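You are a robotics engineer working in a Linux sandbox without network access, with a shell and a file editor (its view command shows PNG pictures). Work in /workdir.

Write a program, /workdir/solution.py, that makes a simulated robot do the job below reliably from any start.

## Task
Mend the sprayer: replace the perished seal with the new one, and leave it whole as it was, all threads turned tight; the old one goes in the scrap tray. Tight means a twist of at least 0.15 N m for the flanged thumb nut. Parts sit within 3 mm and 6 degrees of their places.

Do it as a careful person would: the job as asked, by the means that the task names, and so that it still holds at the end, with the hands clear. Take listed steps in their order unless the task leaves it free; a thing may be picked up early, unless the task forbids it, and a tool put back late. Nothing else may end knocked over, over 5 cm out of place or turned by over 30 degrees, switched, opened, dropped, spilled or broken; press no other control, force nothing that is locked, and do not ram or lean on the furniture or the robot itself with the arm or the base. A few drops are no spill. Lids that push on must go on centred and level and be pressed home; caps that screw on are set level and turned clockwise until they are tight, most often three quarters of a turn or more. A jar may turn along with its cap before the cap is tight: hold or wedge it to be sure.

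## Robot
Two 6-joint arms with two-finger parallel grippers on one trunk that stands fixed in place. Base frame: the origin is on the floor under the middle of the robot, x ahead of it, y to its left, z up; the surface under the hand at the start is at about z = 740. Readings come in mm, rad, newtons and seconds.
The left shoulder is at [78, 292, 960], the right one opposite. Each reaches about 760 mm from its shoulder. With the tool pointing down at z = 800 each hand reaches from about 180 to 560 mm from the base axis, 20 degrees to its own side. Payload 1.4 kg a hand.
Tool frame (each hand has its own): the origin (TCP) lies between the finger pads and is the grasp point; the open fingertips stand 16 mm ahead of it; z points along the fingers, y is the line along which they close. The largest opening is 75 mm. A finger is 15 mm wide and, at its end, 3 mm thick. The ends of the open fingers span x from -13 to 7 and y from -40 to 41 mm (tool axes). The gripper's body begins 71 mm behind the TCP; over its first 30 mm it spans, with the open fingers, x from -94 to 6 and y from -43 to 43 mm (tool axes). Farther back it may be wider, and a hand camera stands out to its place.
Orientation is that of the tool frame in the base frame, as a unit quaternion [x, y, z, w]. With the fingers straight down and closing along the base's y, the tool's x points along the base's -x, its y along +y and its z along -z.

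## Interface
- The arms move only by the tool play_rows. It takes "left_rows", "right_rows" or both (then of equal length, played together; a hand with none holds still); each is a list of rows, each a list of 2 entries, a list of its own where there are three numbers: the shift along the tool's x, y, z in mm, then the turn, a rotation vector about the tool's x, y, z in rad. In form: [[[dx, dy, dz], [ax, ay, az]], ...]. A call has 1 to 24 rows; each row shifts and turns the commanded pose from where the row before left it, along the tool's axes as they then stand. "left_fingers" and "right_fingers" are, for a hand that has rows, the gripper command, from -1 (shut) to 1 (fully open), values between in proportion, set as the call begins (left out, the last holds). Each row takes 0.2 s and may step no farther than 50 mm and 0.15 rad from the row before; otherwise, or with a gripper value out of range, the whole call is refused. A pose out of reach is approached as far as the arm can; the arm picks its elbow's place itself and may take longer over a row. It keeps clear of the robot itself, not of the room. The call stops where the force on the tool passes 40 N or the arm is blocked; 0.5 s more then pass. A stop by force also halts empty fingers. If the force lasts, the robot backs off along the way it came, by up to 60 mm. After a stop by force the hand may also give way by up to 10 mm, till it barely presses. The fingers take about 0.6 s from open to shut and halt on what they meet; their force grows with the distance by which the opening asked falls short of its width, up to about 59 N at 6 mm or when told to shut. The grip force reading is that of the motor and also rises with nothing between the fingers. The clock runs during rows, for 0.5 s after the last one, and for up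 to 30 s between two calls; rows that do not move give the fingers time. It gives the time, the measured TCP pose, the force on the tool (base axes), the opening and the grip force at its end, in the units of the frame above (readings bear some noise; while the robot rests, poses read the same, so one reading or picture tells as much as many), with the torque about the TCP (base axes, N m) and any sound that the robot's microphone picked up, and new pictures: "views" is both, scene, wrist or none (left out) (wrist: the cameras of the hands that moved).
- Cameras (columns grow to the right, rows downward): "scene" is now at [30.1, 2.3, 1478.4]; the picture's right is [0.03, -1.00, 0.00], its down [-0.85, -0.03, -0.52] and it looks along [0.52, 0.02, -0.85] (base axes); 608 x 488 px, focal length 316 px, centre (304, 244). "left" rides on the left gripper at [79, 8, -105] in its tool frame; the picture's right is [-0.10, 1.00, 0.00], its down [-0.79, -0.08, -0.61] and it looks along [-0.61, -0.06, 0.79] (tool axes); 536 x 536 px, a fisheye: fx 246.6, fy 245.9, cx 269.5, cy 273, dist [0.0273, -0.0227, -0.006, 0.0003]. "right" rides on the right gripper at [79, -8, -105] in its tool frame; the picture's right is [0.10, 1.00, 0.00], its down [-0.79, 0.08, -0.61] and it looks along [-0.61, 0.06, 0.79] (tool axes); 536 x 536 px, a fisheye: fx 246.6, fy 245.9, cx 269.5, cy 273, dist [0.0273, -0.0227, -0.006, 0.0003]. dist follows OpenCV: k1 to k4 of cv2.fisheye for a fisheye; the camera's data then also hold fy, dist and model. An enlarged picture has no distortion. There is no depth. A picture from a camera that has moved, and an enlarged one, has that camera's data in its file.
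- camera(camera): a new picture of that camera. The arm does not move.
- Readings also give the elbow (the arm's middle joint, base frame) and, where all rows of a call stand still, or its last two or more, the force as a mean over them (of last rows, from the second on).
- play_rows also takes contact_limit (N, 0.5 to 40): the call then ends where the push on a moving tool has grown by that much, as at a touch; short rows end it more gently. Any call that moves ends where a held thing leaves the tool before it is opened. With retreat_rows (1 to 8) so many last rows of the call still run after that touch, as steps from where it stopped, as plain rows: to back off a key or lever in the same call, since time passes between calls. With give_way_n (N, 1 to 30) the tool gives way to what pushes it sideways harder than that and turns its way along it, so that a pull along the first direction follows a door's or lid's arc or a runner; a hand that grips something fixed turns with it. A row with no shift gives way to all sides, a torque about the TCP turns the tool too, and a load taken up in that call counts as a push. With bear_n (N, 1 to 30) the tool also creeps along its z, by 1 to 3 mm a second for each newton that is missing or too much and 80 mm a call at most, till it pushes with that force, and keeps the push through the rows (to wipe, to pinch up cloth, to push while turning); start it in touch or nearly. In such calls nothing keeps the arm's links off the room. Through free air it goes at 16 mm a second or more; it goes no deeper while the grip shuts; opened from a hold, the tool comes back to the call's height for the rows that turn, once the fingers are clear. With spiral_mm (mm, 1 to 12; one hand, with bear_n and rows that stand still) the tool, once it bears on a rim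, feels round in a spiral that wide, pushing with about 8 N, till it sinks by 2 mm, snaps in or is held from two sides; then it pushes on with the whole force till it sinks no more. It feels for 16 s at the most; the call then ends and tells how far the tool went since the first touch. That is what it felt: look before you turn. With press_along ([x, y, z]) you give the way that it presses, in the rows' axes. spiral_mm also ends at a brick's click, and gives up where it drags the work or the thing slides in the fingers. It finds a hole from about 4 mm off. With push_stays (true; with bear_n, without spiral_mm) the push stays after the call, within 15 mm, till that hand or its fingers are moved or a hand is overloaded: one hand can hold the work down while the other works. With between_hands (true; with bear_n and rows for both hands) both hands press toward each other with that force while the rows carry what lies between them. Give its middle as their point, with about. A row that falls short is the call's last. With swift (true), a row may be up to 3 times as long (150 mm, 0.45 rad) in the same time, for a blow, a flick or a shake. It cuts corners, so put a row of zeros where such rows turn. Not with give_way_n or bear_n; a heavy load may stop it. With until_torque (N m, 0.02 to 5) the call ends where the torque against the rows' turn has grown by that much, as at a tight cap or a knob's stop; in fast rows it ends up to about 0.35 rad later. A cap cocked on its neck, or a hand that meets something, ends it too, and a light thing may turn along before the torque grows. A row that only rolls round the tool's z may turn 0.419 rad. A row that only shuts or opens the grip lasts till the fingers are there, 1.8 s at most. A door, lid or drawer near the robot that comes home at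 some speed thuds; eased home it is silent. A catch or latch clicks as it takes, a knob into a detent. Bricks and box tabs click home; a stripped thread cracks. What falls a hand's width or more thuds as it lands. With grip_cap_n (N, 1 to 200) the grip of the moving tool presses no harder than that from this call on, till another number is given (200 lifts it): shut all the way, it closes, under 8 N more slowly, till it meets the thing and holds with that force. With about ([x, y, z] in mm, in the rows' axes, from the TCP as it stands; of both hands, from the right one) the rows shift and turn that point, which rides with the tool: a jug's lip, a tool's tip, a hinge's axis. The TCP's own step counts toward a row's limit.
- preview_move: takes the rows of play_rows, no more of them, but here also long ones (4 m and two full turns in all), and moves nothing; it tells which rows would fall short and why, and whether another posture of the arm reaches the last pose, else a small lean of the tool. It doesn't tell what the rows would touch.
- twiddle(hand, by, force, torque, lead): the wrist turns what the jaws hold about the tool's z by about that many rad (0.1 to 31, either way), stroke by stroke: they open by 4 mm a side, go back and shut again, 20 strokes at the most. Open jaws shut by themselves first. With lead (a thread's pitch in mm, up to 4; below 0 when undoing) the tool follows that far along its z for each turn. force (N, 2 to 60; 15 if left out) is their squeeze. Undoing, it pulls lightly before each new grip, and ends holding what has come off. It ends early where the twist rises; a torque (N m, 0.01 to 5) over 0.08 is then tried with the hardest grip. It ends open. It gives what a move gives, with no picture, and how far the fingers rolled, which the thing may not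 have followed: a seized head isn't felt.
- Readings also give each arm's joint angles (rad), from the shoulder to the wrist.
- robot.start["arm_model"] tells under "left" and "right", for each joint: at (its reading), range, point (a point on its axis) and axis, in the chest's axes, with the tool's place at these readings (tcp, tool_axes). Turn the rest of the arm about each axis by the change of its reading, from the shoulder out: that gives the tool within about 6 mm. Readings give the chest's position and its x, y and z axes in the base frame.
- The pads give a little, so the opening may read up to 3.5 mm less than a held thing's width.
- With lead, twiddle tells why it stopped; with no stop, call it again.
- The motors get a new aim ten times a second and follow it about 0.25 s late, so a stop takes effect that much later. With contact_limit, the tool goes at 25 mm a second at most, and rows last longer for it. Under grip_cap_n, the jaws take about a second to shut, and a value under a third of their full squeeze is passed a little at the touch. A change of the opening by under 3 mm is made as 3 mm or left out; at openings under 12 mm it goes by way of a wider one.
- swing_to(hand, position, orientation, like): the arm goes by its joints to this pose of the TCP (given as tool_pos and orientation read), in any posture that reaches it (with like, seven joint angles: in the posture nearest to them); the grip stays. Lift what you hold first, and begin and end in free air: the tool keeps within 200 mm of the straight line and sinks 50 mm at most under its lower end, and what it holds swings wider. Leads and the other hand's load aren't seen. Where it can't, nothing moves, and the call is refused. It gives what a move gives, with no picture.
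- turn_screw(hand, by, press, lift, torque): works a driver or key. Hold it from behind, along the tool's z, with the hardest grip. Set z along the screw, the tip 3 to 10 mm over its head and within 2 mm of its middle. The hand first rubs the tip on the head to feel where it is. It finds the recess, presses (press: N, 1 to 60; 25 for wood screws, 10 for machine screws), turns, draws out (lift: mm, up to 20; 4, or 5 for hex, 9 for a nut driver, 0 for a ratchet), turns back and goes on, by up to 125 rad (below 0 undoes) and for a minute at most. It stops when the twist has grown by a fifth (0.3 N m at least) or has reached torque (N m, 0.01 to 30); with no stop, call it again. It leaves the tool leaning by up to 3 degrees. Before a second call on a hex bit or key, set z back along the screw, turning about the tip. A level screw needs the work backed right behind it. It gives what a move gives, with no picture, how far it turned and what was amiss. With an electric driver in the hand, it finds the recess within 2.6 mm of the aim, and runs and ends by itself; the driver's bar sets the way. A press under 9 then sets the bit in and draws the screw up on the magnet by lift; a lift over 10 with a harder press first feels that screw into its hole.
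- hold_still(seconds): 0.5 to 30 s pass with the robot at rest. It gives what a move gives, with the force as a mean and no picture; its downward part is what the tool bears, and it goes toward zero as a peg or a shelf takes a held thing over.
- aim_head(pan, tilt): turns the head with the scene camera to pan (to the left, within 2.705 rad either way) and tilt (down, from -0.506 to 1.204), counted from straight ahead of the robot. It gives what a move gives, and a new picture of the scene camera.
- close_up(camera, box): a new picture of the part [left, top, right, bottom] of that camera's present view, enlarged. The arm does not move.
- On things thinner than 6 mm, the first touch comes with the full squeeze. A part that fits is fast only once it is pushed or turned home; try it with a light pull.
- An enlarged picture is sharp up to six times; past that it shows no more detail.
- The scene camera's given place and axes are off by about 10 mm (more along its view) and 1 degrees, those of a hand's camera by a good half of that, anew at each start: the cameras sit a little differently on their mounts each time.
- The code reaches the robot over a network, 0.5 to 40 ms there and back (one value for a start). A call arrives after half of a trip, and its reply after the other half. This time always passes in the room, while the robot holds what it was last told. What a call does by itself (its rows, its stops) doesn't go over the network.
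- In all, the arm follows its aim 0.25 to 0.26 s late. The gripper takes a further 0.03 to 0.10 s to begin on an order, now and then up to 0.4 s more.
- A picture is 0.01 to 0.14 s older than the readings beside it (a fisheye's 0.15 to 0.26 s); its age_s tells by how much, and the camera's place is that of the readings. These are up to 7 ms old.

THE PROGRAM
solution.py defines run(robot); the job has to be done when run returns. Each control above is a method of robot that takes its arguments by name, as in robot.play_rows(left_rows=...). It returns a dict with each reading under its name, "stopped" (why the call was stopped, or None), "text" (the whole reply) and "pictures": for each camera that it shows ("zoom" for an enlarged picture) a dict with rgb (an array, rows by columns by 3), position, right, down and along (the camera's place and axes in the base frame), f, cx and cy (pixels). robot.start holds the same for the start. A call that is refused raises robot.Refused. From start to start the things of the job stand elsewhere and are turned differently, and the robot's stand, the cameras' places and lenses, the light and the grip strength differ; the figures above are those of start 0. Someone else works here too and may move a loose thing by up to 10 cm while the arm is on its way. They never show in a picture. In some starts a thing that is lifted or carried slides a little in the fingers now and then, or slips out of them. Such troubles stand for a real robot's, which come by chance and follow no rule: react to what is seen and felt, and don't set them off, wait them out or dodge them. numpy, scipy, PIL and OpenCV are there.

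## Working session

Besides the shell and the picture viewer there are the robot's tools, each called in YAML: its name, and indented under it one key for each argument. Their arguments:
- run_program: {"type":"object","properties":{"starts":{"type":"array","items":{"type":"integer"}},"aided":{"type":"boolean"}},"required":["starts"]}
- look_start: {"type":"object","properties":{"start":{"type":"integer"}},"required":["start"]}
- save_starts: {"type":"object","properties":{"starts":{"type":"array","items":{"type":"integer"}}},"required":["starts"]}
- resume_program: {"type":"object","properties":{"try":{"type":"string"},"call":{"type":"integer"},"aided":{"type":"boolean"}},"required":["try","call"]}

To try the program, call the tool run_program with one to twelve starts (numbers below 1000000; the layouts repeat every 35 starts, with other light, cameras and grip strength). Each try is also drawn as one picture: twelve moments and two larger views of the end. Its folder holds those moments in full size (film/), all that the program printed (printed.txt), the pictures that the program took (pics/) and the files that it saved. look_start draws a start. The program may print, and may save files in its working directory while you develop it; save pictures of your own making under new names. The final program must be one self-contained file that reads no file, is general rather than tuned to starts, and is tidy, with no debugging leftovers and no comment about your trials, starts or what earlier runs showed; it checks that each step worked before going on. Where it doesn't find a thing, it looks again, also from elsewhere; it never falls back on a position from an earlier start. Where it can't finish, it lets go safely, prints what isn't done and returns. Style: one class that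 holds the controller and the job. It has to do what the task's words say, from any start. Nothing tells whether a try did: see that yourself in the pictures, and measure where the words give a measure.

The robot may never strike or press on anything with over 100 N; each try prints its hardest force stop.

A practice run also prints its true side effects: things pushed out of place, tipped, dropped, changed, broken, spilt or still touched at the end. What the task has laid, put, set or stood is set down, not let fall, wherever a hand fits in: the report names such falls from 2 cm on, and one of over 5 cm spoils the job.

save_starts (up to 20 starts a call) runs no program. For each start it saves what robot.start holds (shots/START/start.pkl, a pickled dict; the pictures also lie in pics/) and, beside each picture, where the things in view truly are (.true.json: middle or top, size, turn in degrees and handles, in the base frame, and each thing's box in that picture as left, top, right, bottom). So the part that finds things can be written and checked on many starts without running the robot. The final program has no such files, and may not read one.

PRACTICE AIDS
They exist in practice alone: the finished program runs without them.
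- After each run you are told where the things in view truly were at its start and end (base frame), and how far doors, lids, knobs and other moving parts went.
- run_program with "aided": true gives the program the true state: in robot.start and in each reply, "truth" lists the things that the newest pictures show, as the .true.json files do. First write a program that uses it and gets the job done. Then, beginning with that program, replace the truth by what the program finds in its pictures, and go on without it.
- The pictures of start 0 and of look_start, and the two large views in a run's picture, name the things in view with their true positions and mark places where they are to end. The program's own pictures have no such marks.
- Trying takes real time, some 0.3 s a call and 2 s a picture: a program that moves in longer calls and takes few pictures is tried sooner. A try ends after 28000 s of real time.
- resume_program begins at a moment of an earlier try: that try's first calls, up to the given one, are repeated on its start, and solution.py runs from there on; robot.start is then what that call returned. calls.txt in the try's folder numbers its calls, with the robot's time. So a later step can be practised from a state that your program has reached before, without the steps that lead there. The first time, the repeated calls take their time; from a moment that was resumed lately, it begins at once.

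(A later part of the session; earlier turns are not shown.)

```bash
cd /workdir && sed -n 1,420p src/b_core.py
```

```text
class Unfinished(Exception):
    """A step could not be done."""


class SprayerJob:
    """The controller of both arms, their cameras and the job."""

    def __init__(self, robot):
        self.robot = robot
        self.now = robot.start
        chest = self.pose(np.array(self.now["chest axes"]).T, self.now["chest position"])
        self.arm = {hand: self.arm_model(self.now["arm_model"][hand], chest) for hand in HANDS}
        self.base = {hand: self.pose(at=(0, 0, -TABLE_Z)) for hand in HANDS}
        self.offsets = {hand: np.zeros(6) for hand in HANDS}
        self.mount = {hand: np.eye(4) for hand in HANDS}
        self.trim = {hand: np.eye(4) for hand in HANDS}
        self.sightings = {hand: [] for hand in HANDS}
        self.aim = {hand: self.joints(hand) for hand in HANDS}
        play = np.array([4, 10, 10, 7, 5, 5]) * 1e-3
        self.play = {hand: np.array([-play, play]) for hand in HANDS}
        self.room = np.eye(4)
        self.stack = ["old seal", "strainer", "face", "ring", "nut"]
        self.lying = {}
        self.held = {hand: None for hand in HANDS}

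    # ------------------------------------------------------------------ geometry

    @staticmethod
    def pose(turn=None, at=(0, 0, 0)):
        """A pose from a rotation (matrix or rotation vector) and a position."""
        pose = np.eye(4)
        if turn is not None:
            turn = np.asarray(turn, float)
            pose[:3, :3] = turn if turn.ndim == 2 else cv2.Rodrigues(turn)[0]
        pose[:3, 3] = at
        return pose

    @staticmethod
    def inverse(pose):
        return np.linalg.inv(pose)

    @staticmethod
    def apply(pose, points):
        return np.asarray(points, float) @ pose[:3, :3].T + pose[:3, 3]

    @staticmethod
    def unit(vectors):
        return vectors / np.maximum(np.linalg.norm(vectors, axis=-1, keepdims=True), 1e-9)

    @staticmethod
    def gap(goal, pose):
        """The shift and the turn that lead from pose to goal, as six numbers."""
        turn = Rotation.from_matrix(goal[:3, :3] @ pose[:3, :3].T).as_rotvec()
        return np.r_[goal[:3, 3] - pose[:3, 3], turn]

    def nudged(self, pose, shift=(0, 0, 0), turn=(0, 0, 0), about=None):
        """The pose turned about a point (its own origin by default) and shifted."""
        about = pose[:3, 3] if about is None else np.asarray(about, float)
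        return self.pose(turn, about + shift) @ self.pose(at=-about) @ pose

    def stance(self, at, heading, lean):
        """A tool pose with the fingers down and leaning toward the heading, away from the camera."""
        turn = Rotation.from_euler("ZY", [heading, -lean]).as_matrix()
        return self.pose(turn @ np.diag([-1.0, 1.0, -1.0]), at)

    # ------------------------------------------------------------------ kinematics

    def arm_model(self, model, chest):
        left, _, right = np.linalg.svd(np.array(model["tool_axes"]).T)
        return dict(
            at=np.array(model["at"])[JOINTS],
            range=np.array(model["range"])[JOINTS],
            points=self.apply(chest, np.array(model["point"])[JOINTS]),
            axes=self.unit(np.array(model["axis"])[JOINTS] @ chest[:3, :3].T),
            tool=chest @ self.pose(left @ right, model["tcp"]))

    def forward(self, hand, angles):
        """The tool's pose in the robot's frame and its Jacobian."""
        arm, pose, axes, points = self.arm[hand], np.eye(4), [], []
        for axis, point, angle in zip(arm["axes"], arm["points"], angles - arm["at"]):
            axes.append(pose[:3, :3] @ axis)
            points.append(self.apply(pose, point))
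            joint = self.pose(axis * angle)
            joint[:3, 3] = point - joint[:3, :3] @ point
            pose = pose @ joint
        pose = pose @ arm["tool"]
        return pose, np.hstack([np.cross(axes, pose[:3, 3] - points), axes]).T

    def solve(self, hand, goal, angles):
        """Joint readings that bring the tool to a bench pose, and by how much they miss it."""
        goal = self.inverse(self.base[hand]) @ self.inverse(self.trim[hand]) @ goal
        low, high = self.arm[hand]["range"].T
        low = np.maximum(low + 0.04, [-9, -9, 0.4, -9, -9, -9])
        weight = np.array([1, 1, 1, 200, 200, 200])
        for _ in range(40):
            pose, jacobian = self.forward(hand, angles + self.offsets[hand])
            miss = self.gap(goal, pose) * weight
            if np.linalg.norm(miss) < 0.02:
                break
            jacobian = jacobian * weight[:, None]
            step = np.linalg.solve(jacobian.T @ jacobian + 9 * np.eye(6), jacobian.T @ miss)
            angles = np.clip(angles + step * min(1, 0.3 / np.abs(step).max()), low, high - 0.04)
        return angles, np.linalg.norm(miss)

    def read_pose(self, hand):
        turn = Rotation.from_quat(self.now[hand + "_orientation"]).as_matrix()
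        return self.pose(turn, self.now[hand + "_tool_pos"])

    def joints(self, hand):
        """The joint readings, sharpened with the finer reading of the tool's pose."""
        angles = np.array(self.now[hand + "_joint angles"])[JOINTS]
        pose, jacobian = self.forward(hand, angles)
        noise = np.diag([0.1] * 3 + [1e-3] * 3) ** 2 / 8e-4 ** 2
        miss = self.gap(self.read_pose(hand), pose)
        return angles + jacobian.T @ np.linalg.solve(jacobian @ jacobian.T + noise, miss)

    def tool(self, hand):
        """Where the tool truly is in the bench frame, as far as is known."""
        return self.trim[hand] @ self.base[hand] @ self.forward(hand, self.joints(hand) + self.offsets[hand])[0]

    def heading(self, hand, at):
        """The direction from the shoulder to a point."""
        away = np.asarray(at) - self.apply(self.base[hand], self.arm[hand]["points"][0])
        return np.arctan2(away[1], away[0])

    def reaches(self, hand, goal):
        angles, miss = self.solve(hand, goal, self.arm[hand]["at"])
        return miss < 0.5 and angles[2] > 0.65

    def learn(self, hand, seen):
        """Take in a tool pose seen by the camera: refit the joints' offsets and the robot's stand."""
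        self.sightings[hand].append((self.joints(hand), seen))
        kept = []
        for angles, pose in reversed(self.sightings[hand]):
            if all(np.abs(angles - other).max() > 0.08 for other, _ in kept):
                kept.append((angles, pose))
        self.sightings[hand] = kept[::-1]

        def base(x):
            return self.pose(x[9] * UP, x[6:9]) @ self.room

        def misses(x):
            rows = [x / np.array([0.03, 0.03, 0.03, 0.05, 0.05, 0.05, 15, 15, 2, 0.04])]
            for angles, pose in kept:
                miss = self.gap(pose, base(x) @ self.forward(hand, angles + x[:6])[0])
                rows.append(miss / np.array([0.8] * 3 + [0.006] * 3))
            return np.concatenate(rows)

        x = least_squares(misses, np.zeros(10), x_scale=[0.01] * 6 + [4] * 3 + [0.01], max_nfev=6).x
        self.offsets[hand], self.base[hand], self.trim[hand] = x[:6], base(x), np.eye(4)
        self.trim[hand] = self.pose(at=seen[:3, 3] - self.tool(hand)[:3, 3])

    # ------------------------------------------------------------------ motion

    def call(self, name, **arguments):
        reply = getattr(self.robot, name)(**arguments)
        if "left_tool_pos" in reply:
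            self.now = reply
        return reply

    def play_rows(self, hand, rows, **options):
        for first in range(0, len(rows), 24):
            reply = self.call("play_rows", **{hand + "_rows": rows[first:first + 24]}, **options)
            if reply["stopped"]:
                self.aim[hand] = self.joints(hand)
                return False
        return True

    def follow(self, hand, path, free=True, **options):
        """Lead the tool through bench poses, one a row, pulling each joint across its play."""
        angles = anchor = self.joints(hand)
        play, last, rows = self.play[hand], self.forward(hand, self.aim[hand])[0], []
        for goal in path:
            angles, miss = self.solve(hand, goal, angles)
            if miss > 15:
                raise Unfinished(f"a place is out of the {hand} arm's reach")
            anchor = np.clip(anchor, angles - 0.004, angles + 0.004)
            way = (angles - anchor) / 0.004
            shares = np.array([1 - way, 1 + way]) / 2
            self.aim[hand] = angles + (shares * play).sum(0)
            whole = self.gap(self.forward(hand, self.aim[hand])[0], last)
            parts = int(np.ceil(max(np.linalg.norm(whole[:3]) / 48, np.linalg.norm(whole[3:]) / 0.145, 1)))
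            for _ in range(parts):
                axes = last[:3, :3].T
                rows.append([(axes @ whole[:3] / parts).tolist(), (axes @ whole[3:] / parts).tolist()])
                last = self.nudged(last, whole[:3] / parts, whole[3:] / parts)
        if not self.play_rows(hand, rows, **options):
            return False
        if free:
            play += 0.4 * shares * np.clip(angles - self.joints(hand), -0.02, 0.02)
            np.clip(play, -0.05, 0.05, out=play)
        return True

    def bearing(self, hand, tool):
        """The direction that a tool pose faces, within half a turn of the arm's own."""
        own = self.heading(hand, tool[:3, 3])
        return own + (np.arctan2(-tool[0, 1], tool[1, 1]) - own + np.pi) % (2 * np.pi) - np.pi

    def line_of_poses(self, hand, start, goal, speed):
        """Poses from start to goal at up to speed mm a row, easing in and out."""
        spin = (self.bearing(hand, goal) - self.bearing(hand, start)) * UP
        way = self.gap(self.nudged(goal, turn=-spin), start)
        length = max(np.linalg.norm(way[:3]), np.linalg.norm(way[3:] + spin) * 230)
        count = int(np.ceil(1.5 * length / speed + min(2, length / 4)))
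        shares = (1 - np.cos(np.pi * np.arange(1, count + 1) / count)) / 2
        return [self.nudged(self.nudged(start, s * way[:3], s * way[3:]), turn=s * spin) for s in shares]

    def move(self, hand, *goals, speed=35.0, free=True):
        """Go in straight lines through poses."""
        path = [self.tool(hand)]
        for goal in goals:
            path += self.line_of_poses(hand, path[-1], goal, speed)
        return self.follow(hand, path[1:], free)

    def settle(self, hand, goal, within=0.6, speed=20.0, tries=8):
        """Go to a pose in free air and creep up on it until the readings agree."""
        for _ in range(tries):
            miss = self.gap(goal, self.tool(hand))
            if np.linalg.norm(miss[:3]) < within and np.linalg.norm(miss[3:]) < 0.015 * max(1, within):
                return True
            if not self.move(hand, goal, speed=speed):
                return False
        return np.linalg.norm(self.gap(goal, self.tool(hand))[:3]) < 2 * within

    def fingers(self, hand, opening, force=None):
        """Set the opening, or shut with a force; gives the opening that results."""
        options = {hand + "_fingers": float(np.clip(opening / 37.5 - 1, -1, 1))}
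        if force:
            options["grip_cap_n"] = force
        self.play_rows(hand, [[[0, 0, 0], [0, 0, 0]]] * (4 if force else 2), **options)
        return self.now[hand + "_grip_width"]

    # ------------------------------------------------------------------ pictures

    def view(self, picture, hand=None):
        """A picture with its camera's pose in the bench frame."""
        left, _, right = np.linalg.svd(np.array([picture[k] for k in ("right", "down", "along")]).T)
        camera = self.pose(left @ right, picture["position"])
        solids = []
        if hand:
            on_tool = self.mount[hand] @ self.inverse(self.read_pose(hand)) @ camera
            camera = self.tool(hand) @ on_tool
            solids.append((self.inverse(on_tool), (), self.hand_boxes(self.now[hand + "_grip_width"])))
        else:
            camera = self.room @ camera
        image = cv2.GaussianBlur(picture["rgb"].astype(np.float32), (0, 0), 0.8)
        return dict(pose=camera, eye=camera[:3, 3], image=image, dist=picture.get("dist"), solids=solids,
                    f=np.array([picture["f"], picture.get("fy", picture["f"])]),
                    centre=np.array([picture["cx"], picture["cy"]]))

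    def look(self, camera):
        picture = self.call("camera", camera=camera)["pictures"][camera]
        return self.view(picture, camera if camera in HANDS else None)

    def zoom(self, camera, whole, at, radius):
        """An enlarged picture of a ball round a point, which the whole view shows."""
        height, width = whole["image"].shape[:2]
        half = np.clip(whole["f"][0] * radius / np.linalg.norm(at - whole["eye"]), 40, 130)
        half = half * np.array([width / height, 1])
        middle = np.clip(self.project(whole, at), half, np.array([width, height]) - half)
        box = [int(v) for v in (*(middle - half), *(middle + half))]
        picture = self.call("close_up", camera=camera, box=box)["pictures"]["zoom"]
        return self.view(picture, camera if camera in HANDS else None)

    @staticmethod
    def project(view, points):
        local = (points - view["eye"]) @ view["pose"][:3, :3]
        if view["dist"] is None:
            return view["centre"] + view["f"] * local[..., :2] / np.maximum(local[..., 2:], 1e-3)
        radius = np.maximum(np.linalg.norm(local[..., :2], axis=-1, keepdims=True), 1e-9)
        angle = np.arctan2(radius, local[..., 2:])
        bent = angle * np.polyval([*view["dist"][::-1], 1], angle * angle)
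        return view["centre"] + view["f"] * local[..., :2] * bent / radius

    @staticmethod
    def sample(image, pixels):
        """The image's values at pixel positions (rows by columns by 2)."""
        pixels = (pixels - 0.5).astype(np.float32)
        return cv2.remap(image, pixels[..., 0], pixels[..., 1], cv2.INTER_LINEAR, borderMode=cv2.BORDER_REPLICATE)

    @staticmethod
    def shows(view, pixels):
        inside = ((pixels > 4) & (pixels < np.array(view["image"].shape[1::-1]) - 4)).all(-1)
        if view["dist"] is not None:
            inside &= np.linalg.norm(pixels - view["centre"], axis=-1) < 255
        return inside

    # ------------------------------------------------------------------ fitting shapes to edges

    def edge_offsets(self, view, pixels, normals, reach):
        """How far along each normal the best edge lies, in pixels, and how strong it is."""
        steps = np.arange(-reach - 1.5, reach + 1.6, 0.5)
        values = self.sample(view["image"], pixels[:, None] + steps[:, None] * normals[:, None])
        light = (values[:, 2:] + values[:, :-2]).mean(-1) / 2
        slope = np.sqrt(((values[:, 2:] - values[:, :-2]) ** 2).mean(-1) * 140 / (light + 20))
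        before, middle, after, steps = slope[:, :-2], slope[:, 1:-1], slope[:, 2:], steps[2:-2]
        merit = middle * (middle >= before) * (middle > after) * np.exp(-0.5 * (steps / (0.8 * reach)) ** 2)
        best = np.arange(len(pixels)), merit.argmax(1)
        bend = np.minimum(before[best] - 2 * middle[best] + after[best], -1e-6)
        found = merit[best] > 0
        return found * (steps[best[1]] + 0.25 * (before[best] - after[best]) / bend), found * middle[best]

    def match(self, view, shape, pose, reach):
        """Pair the shape's visible edge points with the picture's edges within reach mm."""
        points, tangents = shape(self.apply(self.inverse(pose), view["eye"]))
        points, tangents = self.apply(pose, points), tangents @ pose[:3, :3].T
        pixels = self.project(view, points)
        keep = self.shows(view, pixels)
        for place, tubes, boxes in view["solids"]:
            local = self.inverse(view["pose"] @ place)
            keep &= ~self.hidden(self.apply(local, points), self.apply(local, view["eye"]), tubes, boxes)
        if keep.sum() < 3:
            return None
        points, pixels = points[keep], pixels[keep]
        along = self.unit(self.project(view, points + 0.2 * tangents[keep]) - pixels)
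        normals = along[:, ::-1] * [-1, 1]
        reach = max(1.5, reach * view["f"][0] / np.linalg.norm(points.mean(0) - view["eye"]))
        offsets, strength = self.edge_offsets(view, pixels, normals, reach)
        slopes = np.stack([((self.project(view, points + 0.1 * axis) - pixels) * normals).sum(1) * 10
                           for axis in np.eye(3)], 1)
        return points, slopes, offsets, np.clip((strength - 1.5) / 5, 0, 1), np.full(len(points), reach / 3)

    def fit(self, views, shape, pose, reaches, middle=(0, 0, 0), doubt=(30, 30, 30, 0.2, 0.2, 0.2), prior=None):
        """Refine a shape's pose on the edges; gives the pose and the share of edge points that agree."""
        prior = pose if prior is None else prior
        stiffness, centre = np.diag(1 / np.square(doubt, dtype=float)), self.pose(at=middle)
        for reach in reaches:
            pairs = [pair for pair in (self.match(view, shape, pose, reach) for view in views) if pair]
            if not pairs:
                return pose, 0.0
            points, slopes, offsets, trust, spread = map(np.concatenate, zip(*pairs))
            pivot = self.apply(pose, middle)
            jacobian = np.hstack([slopes, np.cross(points - pivot, slopes)])
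            pull, step = stiffness @ self.gap(prior @ centre, pose @ centre), np.zeros(6)
            for _ in range(6):
                weight = trust / (1 + ((offsets - jacobian @ step) / spread) ** 2) ** 2 / (2 * spread) ** 2
                step = np.linalg.solve(stiffness + jacobian.T @ (jacobian * weight[:, None]),
                                       pull + jacobian.T @ (weight * offsets))
            pose = self.nudged(pose, step[:3], step[3:], pivot)
        return pose, float(np.mean((np.abs(offsets - jacobian @ step) < 2 * spread) * (trust > 0.2)))

    @staticmethod
    def edge_field(view, blur):
        """The direction of the edges at each pixel (as a doubled angle), whatever their contrast."""
        image = np.sqrt(view["image"] + 10)
        gx, gy = cv2.Sobel(image, cv2.CV_32F, 1, 0) / 8, cv2.Sobel(image, cv2.CV_32F, 0, 1) / 8
        xx, xy, yy = (gx * gx).mean(2), (gx * gy).mean(2), (gy * gy).mean(2)
        return cv2.GaussianBlur(np.dstack([xx - yy, 2 * xy]) / (xx + yy + 0.04)[..., None], (0, 0), blur)

    def agreement(self, view, field, points, tangents):
        """For each row of edge points, how well the picture's edges run along them."""
        pixels = self.project(view, points)
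        u, v = np.moveaxis(self.unit(self.project(view, points + 0.5 * tangents) - pixels), -1, 0)
        edges = self.sample(field, pixels)
        return ((edges[..., 0] * (v * v - u * u) - edges[..., 1] * 2 * u * v) * self.shows(view, pixels)).mean(1)

    def sweep(self, view, shape, poses, middle, span, step, keep=4):
        """Swing each pose about the camera by up to span rad; gives the poses that suit the edges best."""
        field, eye, found = self.edge_field(view, max(1.0, 0.6 * step * view["f"][0])), view["eye"], []
        grid = np.arange(-span, span + 1e-9, step)
        for pose in poses:
            points, tangents = shape(self.apply(self.inverse(pose), eye))
            sight = self.unit(self.apply(pose, middle) - eye)
            across = self.unit(np.cross(sight, view["pose"][:3, 1]))
            turns = (grid[:, None, None] * across + grid[:, None] * np.cross(sight, across)).reshape(-1, 3)
            swings = Rotation.from_rotvec(turns).as_matrix().transpose(0, 2, 1)
            merit = self.agreement(view, field, (self.apply(pose, points) - eye) @ swings + eye,
                                   tangents @ pose[:3, :3].T @ swings)
            found.append((merit.max(), self.nudged(pose, turn=turns[merit.argmax()], about=eye)))
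        return [pose for _, pose in sorted(found, key=lambda item: -item[0])[:keep]]

    # ------------------------------------------------------------------ shapes

    @staticmethod
    def circle(radius, z, centre=(0, 0)):
        angles = np.linspace(0, 2 * np.pi, int(12 + 2.5 * radius), endpoint=False)
        cos, sin = np.cos(angles), np.sin(angles)
        return (np.stack([centre[0] + radius * cos, centre[1] + radius * sin, z + 0 * cos], 1),
                np.stack([-sin, cos, 0 * cos], 1))

    def line(self, start, end, spacing):
        start, way = np.asarray(start, float), np.subtract(end, start)
        count = max(1, int(np.linalg.norm(way) / spacing))
        return start + ((np.arange(count) + 0.5) / count)[:, None] * way, np.tile(self.unit(way), (count, 1))

    def rod(self, start, end, radius, eye, spacing):
        """The two outlines of a cylinder."""
        axis = self.unit(np.subtract(end, start))
        toward = eye - start - axis * (axis @ (eye - start))
        cos = min(1.0, radius / np.linalg.norm(toward))
        toward = self.unit(toward)
        sides = [radius * (cos * toward + s * np.sqrt(1 - cos * cos) * np.cross(axis, toward)) for s in (-1, 1)]
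        return [self.line(start + side, end + side, spacing) for side in sides]

    def hidden(self, points, eye, tubes=(), boxes=()):
        """Which points a tube about z (radii, heights) or a box hides from the eye."""
        steps = np.r_[np.arange(0.7, 12, 0.7), np.arange(12, 40, 1.5), np.arange(40, 170, 3.0)]
        rays = points[:, None] + steps[:, None] * self.unit(eye - points)[:, None]
        radius, z = np.hypot(rays[..., 0], rays[..., 1]), rays[..., 2]
        inside = np.zeros(radius.shape, bool)
        for inner, outer, bottom, top in tubes:
            inside |= (radius > inner + 0.4) & (radius < outer - 0.4) & (z > bottom + 0.4) & (z < top - 0.4)
        for low, high in boxes:
            inside |= ((rays > low) & (rays < high)).all(-1)
        return inside.any(1)

    def visible(self, edges, eye, tubes=(), boxes=()):
        points, tangents = (np.vstack(column) for column in zip(*edges))
        keep = ~self.hidden(points, eye, tubes, boxes)
        return points[keep], tangents[keep]

    def finger_shape(self, eye):
        """The outline of the fully open fingertips in the tool's frame."""
        edges = [self.line(np.multiply(start, (1, side, 1)), np.multiply(end, (1, side, 1)), spacing)
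                 for outline, spacing in FINGER_OUTLINE for start, end in zip(outline, outline[1:])
                 for side in (-1, 1)]
        return self.visible(edges, eye)

    @staticmethod
```

```bash
cd /workdir && sed -n 420,545p src/b_core.py; cat src/c_1find.py src/c_2hand.py src/c_3steps.py
```

```text
    @staticmethod
    def hand_boxes(opening):
        """Boxes in the tool's frame that hold the fingers and the gripper's body."""
        boxes = [((-95, -45, -150), (8, 45, -68))]
        for back, top, bottom, thick in ((-10, 8, 16.5, 4), (-24, -4, 10, 6), (-45, -24, -4, 12), (-95, -90, -24, 28)):
            inner, outer = opening / 2 + 0.5, opening / 2 + thick
            boxes += [((back, inner, top), (7.5, outer, bottom)), ((back, -outer, top), (7.5, -inner, bottom))]
        return boxes

    def part_edges(self, name, z=0.0):
        part = PARTS[name]
        return ([self.circle(radius, z + height) for radius, height in part["circles"]],
                [(inner, outer, z + bottom, z + top) for inner, outer, bottom, top in part["tubes"]])

    def part_shape(self, name, blocked=(), squash=1.0):
        """The shape of a part that stands on z = 0, squashed along y and partly hidden by further tubes."""
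        if name == "tray":
            return self.tray_shape
        edges, tubes = self.part_edges(name)
        scale = np.array([1, squash, 1])
        return lambda eye: [column * scale for column in self.visible(edges, eye / scale, [*tubes, *blocked])]

    def tray_shape(self, eye):
        edges = []
        for out in np.array([(1, 0, 0), (0, 1, 0), (-1, 0, 0), (0, -1, 0)], float):
            along = 48 * np.cross(UP, out)
            middle = 60 * out + UP if eye @ out > 85 else 65 * out + 29.5 * UP
            edges.append(self.line(middle - along, middle + along, 4.0))
        return self.visible(edges, eye)

    def stand_shape(self, eye):
        """The shape of the stand with the parts that are on it now."""
        edges, tubes = [self.circle(2.96, STEM_TOP), self.circle(4.45, 125.3)], list(VALVE_TUBES)
        edges += self.rod(84 * UP, 124 * UP, 4.45, eye, 1.5) + self.rod(126 * UP, 137.5 * UP, 3.95, eye, 1.0)
        if not self.stack:
            edges.append(self.circle(25, 82))
        for axis, (half, other) in enumerate((PLATE, PLATE[::-1])):
            for side in (-1, 1):
                out, along = side * np.eye(3)[axis], (other - 5) * np.eye(3)[1 - axis]
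                middle = out * (half - 0.2) + UP * (4.2 if eye @ out > half else 11.7)
                edges.append(self.line(middle - along, middle + along, 5.0))
        edges += [self.circle(5.15, 15.4, (x, y)) for x in (-42.25, 42.25) for y in (-72.25, 72.25)]
        for name in self.stack:
            more, solid = self.part_edges(name, PARTS[name]["seat"])
            edges, tubes = edges + more, tubes + solid
        handle = self.rod(np.array([0, -65, 39.8]), np.array([0, -122, 30.6]), 12.7, eye, 5.0)
        block = ((-22, -25, 0), (22, 25, 45))
        pieces = (self.visible(edges, eye, tubes, [block, ((-12, -127, 20), (12, -14, 55))]),
                  self.visible(handle, eye, tubes, [block]))
        return tuple(np.vstack(column) for column in zip(*pieces))

    # ------------------------------------------------------------------ finding the stand

    def top_view(self, view, x, y, z):
        """The picture as seen from straight above, on the grid x by y at height z, and what of it is shown."""
        points = np.stack([*np.meshgrid(x, y, indexing="ij"), np.full((len(x), len(y)), float(z))], -1)
        pixels = self.project(view, points)
        return self.sample(view["image"], pixels), self.shows(view, pixels)

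    def find_stand(self):
        """Find the stand with the head's camera and make it the origin of the bench frame."""
        self.room = self.base["left"]
        whole = self.look("scene")
        x, y = np.arange(150, 800, 4.0), np.arange(-500, 500, 4.0)
        light = np.log(self.top_view(whole, x, y, 10)[0].mean(2) + 15)
        u, v = np.meshgrid(*[np.arange(-132, 133, 4.0)] * 2, indexing="ij")
        spots = []
        for yaw in np.arange(0, np.pi, np.pi / 18):
            a, b = u * np.cos(yaw) + v * np.sin(yaw), v * np.cos(yaw) - u * np.sin(yaw)
            within = np.abs(a) < PLATE[0], np.abs(b) < PLATE[1]
            zones = [within[0] & within[1]]
            zones += [within[1] & (np.abs(s * a - PLATE[0] - 14) < 8) for s in (-1, 1)]
            zones += [within[0] & (np.abs(s * b - PLATE[1] - 14) < 8) for s in (-1, 1)]
            means = [cv2.filter2D(light, -1, zone / zone.sum()) for zone in zones]
            merit = np.min(means[1:], 0) + np.mean(means[1:], 0) - 2 * means[0]
            i, j = np.unravel_index(merit.argmax(), merit.shape)
            spots.append((merit[i, j], np.array([x[i], y[j], 0]), yaw))
        _, at, yaw = max(spots, key=lambda spot: spot[0])
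        near, middle = self.zoom("scene", whole, at + 50 * UP, 170), 50 * UP
        guesses = [self.pose((yaw + half + turn) * UP, at) for half in (0, np.pi) for turn in (-0.2, -0.1, 0, 0.1, 0.2)]
        stand, share = max((self.fit([near], self.stand_shape, guess, (6, 4, 3, 2, 1.5), middle,
                                     (30, 30, 10, 0.02, 0.02, 0.2))
                            for guess in self.sweep(near, self.stand_shape, guesses, middle, 0.04, 0.004)),
                           key=lambda fit: fit[1])
        if share < 0.55:
            return False
        sight = self.apply(stand, middle) - near["eye"]
        foot = near["eye"] + sight * (middle[2] - near["eye"][2]) / sight[2] - middle
        self.room = self.inverse(self.pose(np.arctan2(stand[1, 0], stand[0, 0]) * UP, foot)) @ self.room
        self.base = {hand: self.room for hand in HANDS}
        return True

    def find_fingers(self, hand):
        """See where the open fingertips are, which tells how the hand's camera sits on its mount."""
        tool, middle, whole = self.tool(hand), 10 * UP, self.look(hand)
        tips = self.apply(tool, middle)
        guesses = [self.nudged(tool, (tips - whole["eye"]) * k) for k in np.arange(-0.12, 0.13, 0.04)]
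        views, doubt = [whole, self.zoom(hand, whole, tips, 56)], (30, 30, 30, 0.02, 0.02, 0.02)
        seen, share = max((self.fit(views, self.finger_shape,
                                    self.nudged(tool, self.apply(guess, middle) - tips),
                                    (3, 2, 1, 1, 0.6, 0.4), middle, doubt)
                           for guess in self.sweep(whole, self.finger_shape, guesses, middle, 0.14, 0.008)),
                          key=lambda fit: fit[1])
        if share < 0.75:
            return False
        self.mount[hand] = self.inverse(seen) @ tool @ self.mount[hand]
        return True

    def sight_stand(self, hand, views, wide=False):
        """Fit the stand in a hand's views, and correct the arm's model and the views by it."""
        middle, guesses, reaches = 70 * UP, [np.eye(4)], (3, 2, 1.2, 0.8, 0.6)
        if wide:
            sight = middle - views[0]["eye"]
            guesses = [self.nudged(np.eye(4), sight * depth, self.unit(sight) * roll + UP * yaw, middle)
                       for depth in (-0.08, 0, 0.08) for roll in (-0.08, 0, 0.08) for yaw in (-0.08, 0, 0.08)]
            guesses = [self.fit(views[:1], self.stand_shape, guess, (6, 5, 4, 3, 2), middle)[0]
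                       for guess in self.sweep(views[0], self.stand_shape, guesses, middle, 0.22, 0.016, 6)]
        stand, share = max((self.fit(views, self.stand_shape, guess, reaches, middle) for guess in guesses),
                           key=lambda fit: fit[1])
        if share < 0.72:
            return not wide and self.sight_stand(hand, views, wide=True)
        self.learn(hand, self.inverse(stand) @ self.tool(hand))
        for view in views:
            view["pose"] = self.inverse(stand) @ view["pose"]
            view["eye"] = view["pose"][:3, 3]
        return True

    # ------------------------------------------------------------------ finding loose things

    def observe(self, hand, at, radius=48):
        whole = self.look(hand)
        return [whole, self.zoom(hand, whole, np.asarray(at, float), radius)]

    def tint(self, view, points):
        """The colour along each row of points, whatever its brightness."""
        colour = np.log(self.sample(view["image"], self.project(view, points)) + 6)
        return np.median(colour[..., [0, 2]] - colour[..., [1]], axis=1)

    def off_tint(self, view, name, places, turn=np.eye(3)):
        """How far the colour at each place is from a part's own; 1 is the most that light explains."""
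        part = PARTS[name]
        patch = self.circle(*part["patch"])[0][::5] @ turn.T
        tolerance = 0.2 + 0.3 * np.linalg.norm(part["tint"])
        return np.linalg.norm(self.tint(view, places[:, None] + patch) - part["tint"], axis=1) / tolerance

    def fit_part(self, view, name, guesses, doubt, span=0.04, blocked=(), squash=1.0):
        """Fit a part near one of the guesses; gives its pose, or None if it is not there."""
        shape, middle = self.part_shape(name, blocked, squash), PARTS[name]["height"] / 2 * UP
        sight = self.unit(self.apply(guesses[0], middle) - view["eye"])
        guesses = [self.nudged(guess, sight * depth) for guess in guesses for depth in (-5, 0, 5)]
        pose, share = max((self.fit([view], shape, guess, (2, 1.5, 1, 0.7, 0.5), middle, doubt)
                           for guess in self.sweep(view, shape, guesses, middle, span, 0.005)),
                          key=lambda fit: fit[1])
        off_tint = self.off_tint(view, name, pose[None, :3, 3], pose[:3, :3] * (1, squash, 1))[0]
        return pose if share > 0.6 and off_tint < 1 else None

    def spot(self, view, name, centre, span):
        """The pose of a thing that lies flat within span of a point, roughly, or None."""
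        shape, grid = self.part_shape(name), np.arange(-span, span + 1, 3.0)
        places = centre + np.stack([*np.meshgrid(grid, grid), np.zeros((len(grid),) * 2)], -1).reshape(-1, 3)
        places = places[self.shows(view, self.project(view, places))]
        places = places[self.off_tint(view, name, places) < 1] if len(places) else places
        if not len(places):
            return None
        field = self.edge_field(view, max(1.0, 1.8 * view["f"][0] / np.linalg.norm(centre - view["eye"])))
        guesses = []
        for yaw in np.arange(0, np.pi / 2, 0.13) if name == "tray" else [0]:
            pose = self.pose(yaw * UP, np.median(places, 0))
            points, tangents = (column @ pose[:3, :3].T for column in shape(self.apply(self.inverse(pose), view["eye"])))
            every = 1 + len(points) // 120
            merit = self.agreement(view, field, places[:, None] + points[::every], tangents[::every])
            for _ in range(3):
                best = places[merit.argmax()]
                guesses.append((merit.max(), self.pose(yaw * UP, best)))
                merit[np.linalg.norm(places - best, axis=1) < 12] = -1
        pose, share = max((self.fit([view], shape, guess, (4, 3, 2, 1.5, 1), doubt=(30, 30, 5, 0.02, 0.02, 0.2))
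                           for _, guess in sorted(guesses, key=lambda item: -item[0])[:3]), key=lambda fit: fit[1])
        return pose if share > 0.55 and self.off_tint(view, name, pose[None, :3, 3])[0] < 1 else None

    def bare_places(self, view):
        """Places on the table or the spares board round which the view shows nothing lying."""
        x, y = np.arange(-170, 100, 2.5), np.arange(-330, 420, 2.5)
        image, shown = self.top_view(view, x, y, 3)
        grid = np.stack([*np.meshgrid(x, y, indexing="ij"), np.zeros(shown.shape)], -1)
        colour = cv2.GaussianBlur(np.log(image + 10), (0, 0), 0.8)
        rough = np.hypot(*np.gradient(colour, axis=(0, 1))).max(-1) > 0.035
        places = []
        for z, tint in BARE_TINTS.items():
            bare = shown & ~rough & (np.linalg.norm(colour[..., [0, 2]] - colour[..., [1]] - tint, axis=-1) < 0.3)
            room = 2.5 * cv2.distanceTransform(np.pad(bare, 1).astype(np.uint8), cv2.DIST_L2, 5)[1:-1, 1:-1]
            places += list(grid[::3, ::3][room[::3, ::3] > 40] + z * UP)
        return places

    # ------------------------------------------------------------------ keeping clear

    def obstacles(self, but=None):
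        """What stands on the bench: pose, half sizes of a rectangle, a radius round it, and the top."""
        things = [(np.eye(4), (0, 0), 30, 146), (np.eye(4), PLATE, 0, 16),
                  (self.pose(at=(0, -55, 0)), (10, 60), 15, 58)]
        for name, pose in self.lying.items():
            part, half = PARTS[name], 50 if name == "tray" else 0
            if name != but:
                things.append((pose, (half, half), part["radius"] - half, pose[2, 3] + part["height"]))
        return things

    def clearance(self, points, but=None):
        """How near the points come to anything on the bench."""
        least = np.inf
        for pose, half, radius, top in self.obstacles(but):
            local = self.apply(self.inverse(pose), points)[:, :2]
            beside = np.linalg.norm(np.maximum(np.abs(local) - half, 0), axis=1) - radius
            least = min(least, np.maximum(beside, points[:, 2] - top).min())
        return least

    def hull(self, hand, opening):
        """Points round the hand, its camera and what it holds, in the tool's frame."""
        shares = np.mgrid[0:1:5j, 0:1:3j, 0:1:2j].reshape(3, -1).T
        boxes = self.hand_boxes(opening) + [((0, -25, -150), (100, 25, -88))]
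        points = [low + shares * np.subtract(high, low) for low, high in boxes]
        if self.held[hand]:
            name, pose = self.held[hand]
            points.append(self.apply(pose, self.circle(PARTS[name]["radius"], 0)[0][::4]))
        return np.vstack(points)

    def travel(self, hand, goal):
        """Go to a pose by way of the lowest height at which the hand clears everything."""
        start, hull = self.tool(hand), self.hull(hand, self.now[hand + "_grip_width"])
        for height in (60, 90, 120, 150, 175, 200):
            ends = [self.nudged(pose, max(0, height - pose[2, 3]) * UP) for pose in (start, goal)]
            path = self.line_of_poses(hand, *ends, 25)[1:-1]
            if all(self.clearance(self.apply(pose, hull)) > 14 for pose in path):
                break
        if not self.move(hand, *ends, goal):
            self.move(hand, *ends[1:], goal)

    def pinch(self, at, heading, lean):
        """The tool pose whose fingers stand round an upright axis, with their lowest corners at a point."""
        tool = self.stance((0, 0, 0), heading, lean)
        return self.nudged(tool, at + UP * (3.2 * np.cos(lean) + 3.6 * np.sin(lean)) - self.apply(tool, PINCH))

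    def holding(self, hand, at, heading):
        """The tool pose that keeps the held part level, with its foot at a point."""
        pose = self.held[hand][1]
        tool = self.stance((0, 0, 0), heading, 0)
        axis = tool[:3, :3] @ pose[:3, 2]
        lean = np.arctan2(axis[:2] @ (np.cos(heading), np.sin(heading)), axis[2])
        tool = self.stance((0, 0, 0), heading, lean)
        return self.nudged(tool, at - (tool @ pose)[:3, 3])

    def best_heading(self, hand, at, pose_at, opening, but=None):
        """The heading in reach at which the hand has the most room to come down, and that room."""
        own, hull, best = self.heading(hand, at), self.hull(hand, opening), (None, -np.inf)
        for turn in sorted(np.arange(-1.5, 1.6, 0.15), key=abs):
            tool = pose_at(own + turn)
            room = min(self.clearance(self.apply(tool, hull), but), 16)
            if room > best[1] + 1 and self.reaches(hand, tool) and self.reaches(hand, self.nudged(tool, 60 * UP)):
                best = own + turn, room
        return best

    # ------------------------------------------------------------------ picking and putting

    def grip(self, hand, name):
        """Shut the fingers on a part; tells whether the opening then is the part's width."""
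        _, width, force = PARTS[name]["grip"]
        opening = self.fingers(hand, 0, force) if force else self.fingers(hand, width - RING_SQUEEZE)
        return -3.5 < opening - width < 1.5

    def release(self, hand, name):
        self.held[hand] = None
        self.fingers(hand, PARTS[name]["grip"][1] + 17)

    def sight_held(self, hand, views):
        """See how the held part sits in the fingers; tells whether it is still there."""
        name, in_hand = self.held[hand]
        tool = self.tool(hand)
        pivot = self.apply(tool, PINCH)
        guesses = [self.nudged(tool @ in_hand, turn=tool[:3, 1] * tilt, about=pivot) for tilt in (0, -0.2, 0.2)]
        pose = self.fit_part(views[1], name, guesses, (10, 10, 10, 0.1, 0.1, 0.01), 0.06)
        if pose is None:
            return False
        self.held[hand] = name, self.inverse(tool) @ pose
        for view in views:
            view["solids"].append((self.inverse(view["pose"]) @ pose, [
                (-1, outer + 1, bottom - 1, top + 1) for _, outer, bottom, top in PARTS[name]["tubes"]], ()))
        return True

    def lower(self, hand, goal, most):
        """Go down to a pose, and on by up to most mm, until the hand is borne; gives its height over the pose."""
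        for depth in np.arange(3, most + 1, 3):
            self.move(hand, self.nudged(goal, -depth * UP), speed=6, free=False)
            height = self.tool(hand)[2, 3] - goal[2, 3]
            if height + depth > 3:
                break
        return height

    def approach(self, hand, name, lean):
        """Hover over a lying part and see exactly where it is; gives the pose that grips it."""
        part = PARTS[name]
        rise, width, _ = part["grip"]
        for _ in range(5):
            at = self.lying[name][:3, 3]
            heading, _ = self.best_heading(hand, at, lambda h: self.pinch(at + rise * UP, h, lean), width + 17, name)
            if heading is None:
                return None
            self.travel(hand, self.pinch(at + (part["height"] + 16) * UP, heading, lean))
            views = self.observe(hand, at + part["height"] / 2 * UP)
            pose = self.fit_part(views[1], name, [self.pose(at=at)], (30, 30, 10, 0.03, 0.03, 0.01), 0.08)
            if pose is not None:
                self.lying[name] = pose
                return self.pinch(pose[:3, 3] + rise * UP, heading, lean)
            pose = self.spot(views[0], name, at, 140)
            self.lying[name] = self.search(hand, name) if pose is None else pose
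        raise Unfinished(f"the {name} was not found")

    def take_lying(self, hand, name, lean):
        """Pick a part up from where it lies; tells whether the hand reaches it."""
        for _ in range(5):
            self.release(hand, name)
            tool = self.approach(hand, name, lean)
            if tool is None:
                return False
            self.settle(hand, self.nudged(tool, (PARTS[name]["height"] + 2) * UP), 1.5, tries=2)
            self.settle(hand, tool, 0.8, speed=10, tries=4)
            if self.grip(hand, name):
                self.held[hand] = name, self.inverse(self.tool(hand)) @ self.lying[name]
                self.move(hand, self.nudged(tool, 20 * UP), speed=12)
                if self.sight_held(hand, self.observe(hand, self.held_at(hand))):
                    del self.lying[name]
                    return True
                self.move(hand, tool, speed=12)
            self.release(hand, name)
            self.move(hand, self.nudged(tool, 30 * UP), speed=15)
        raise Unfinished(f"the {name} could not be picked up")

    def held_at(self, hand):
        """Where the foot of the held part is."""
        return (self.tool(hand) @ self.held[hand][1])[:3, 3]
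```

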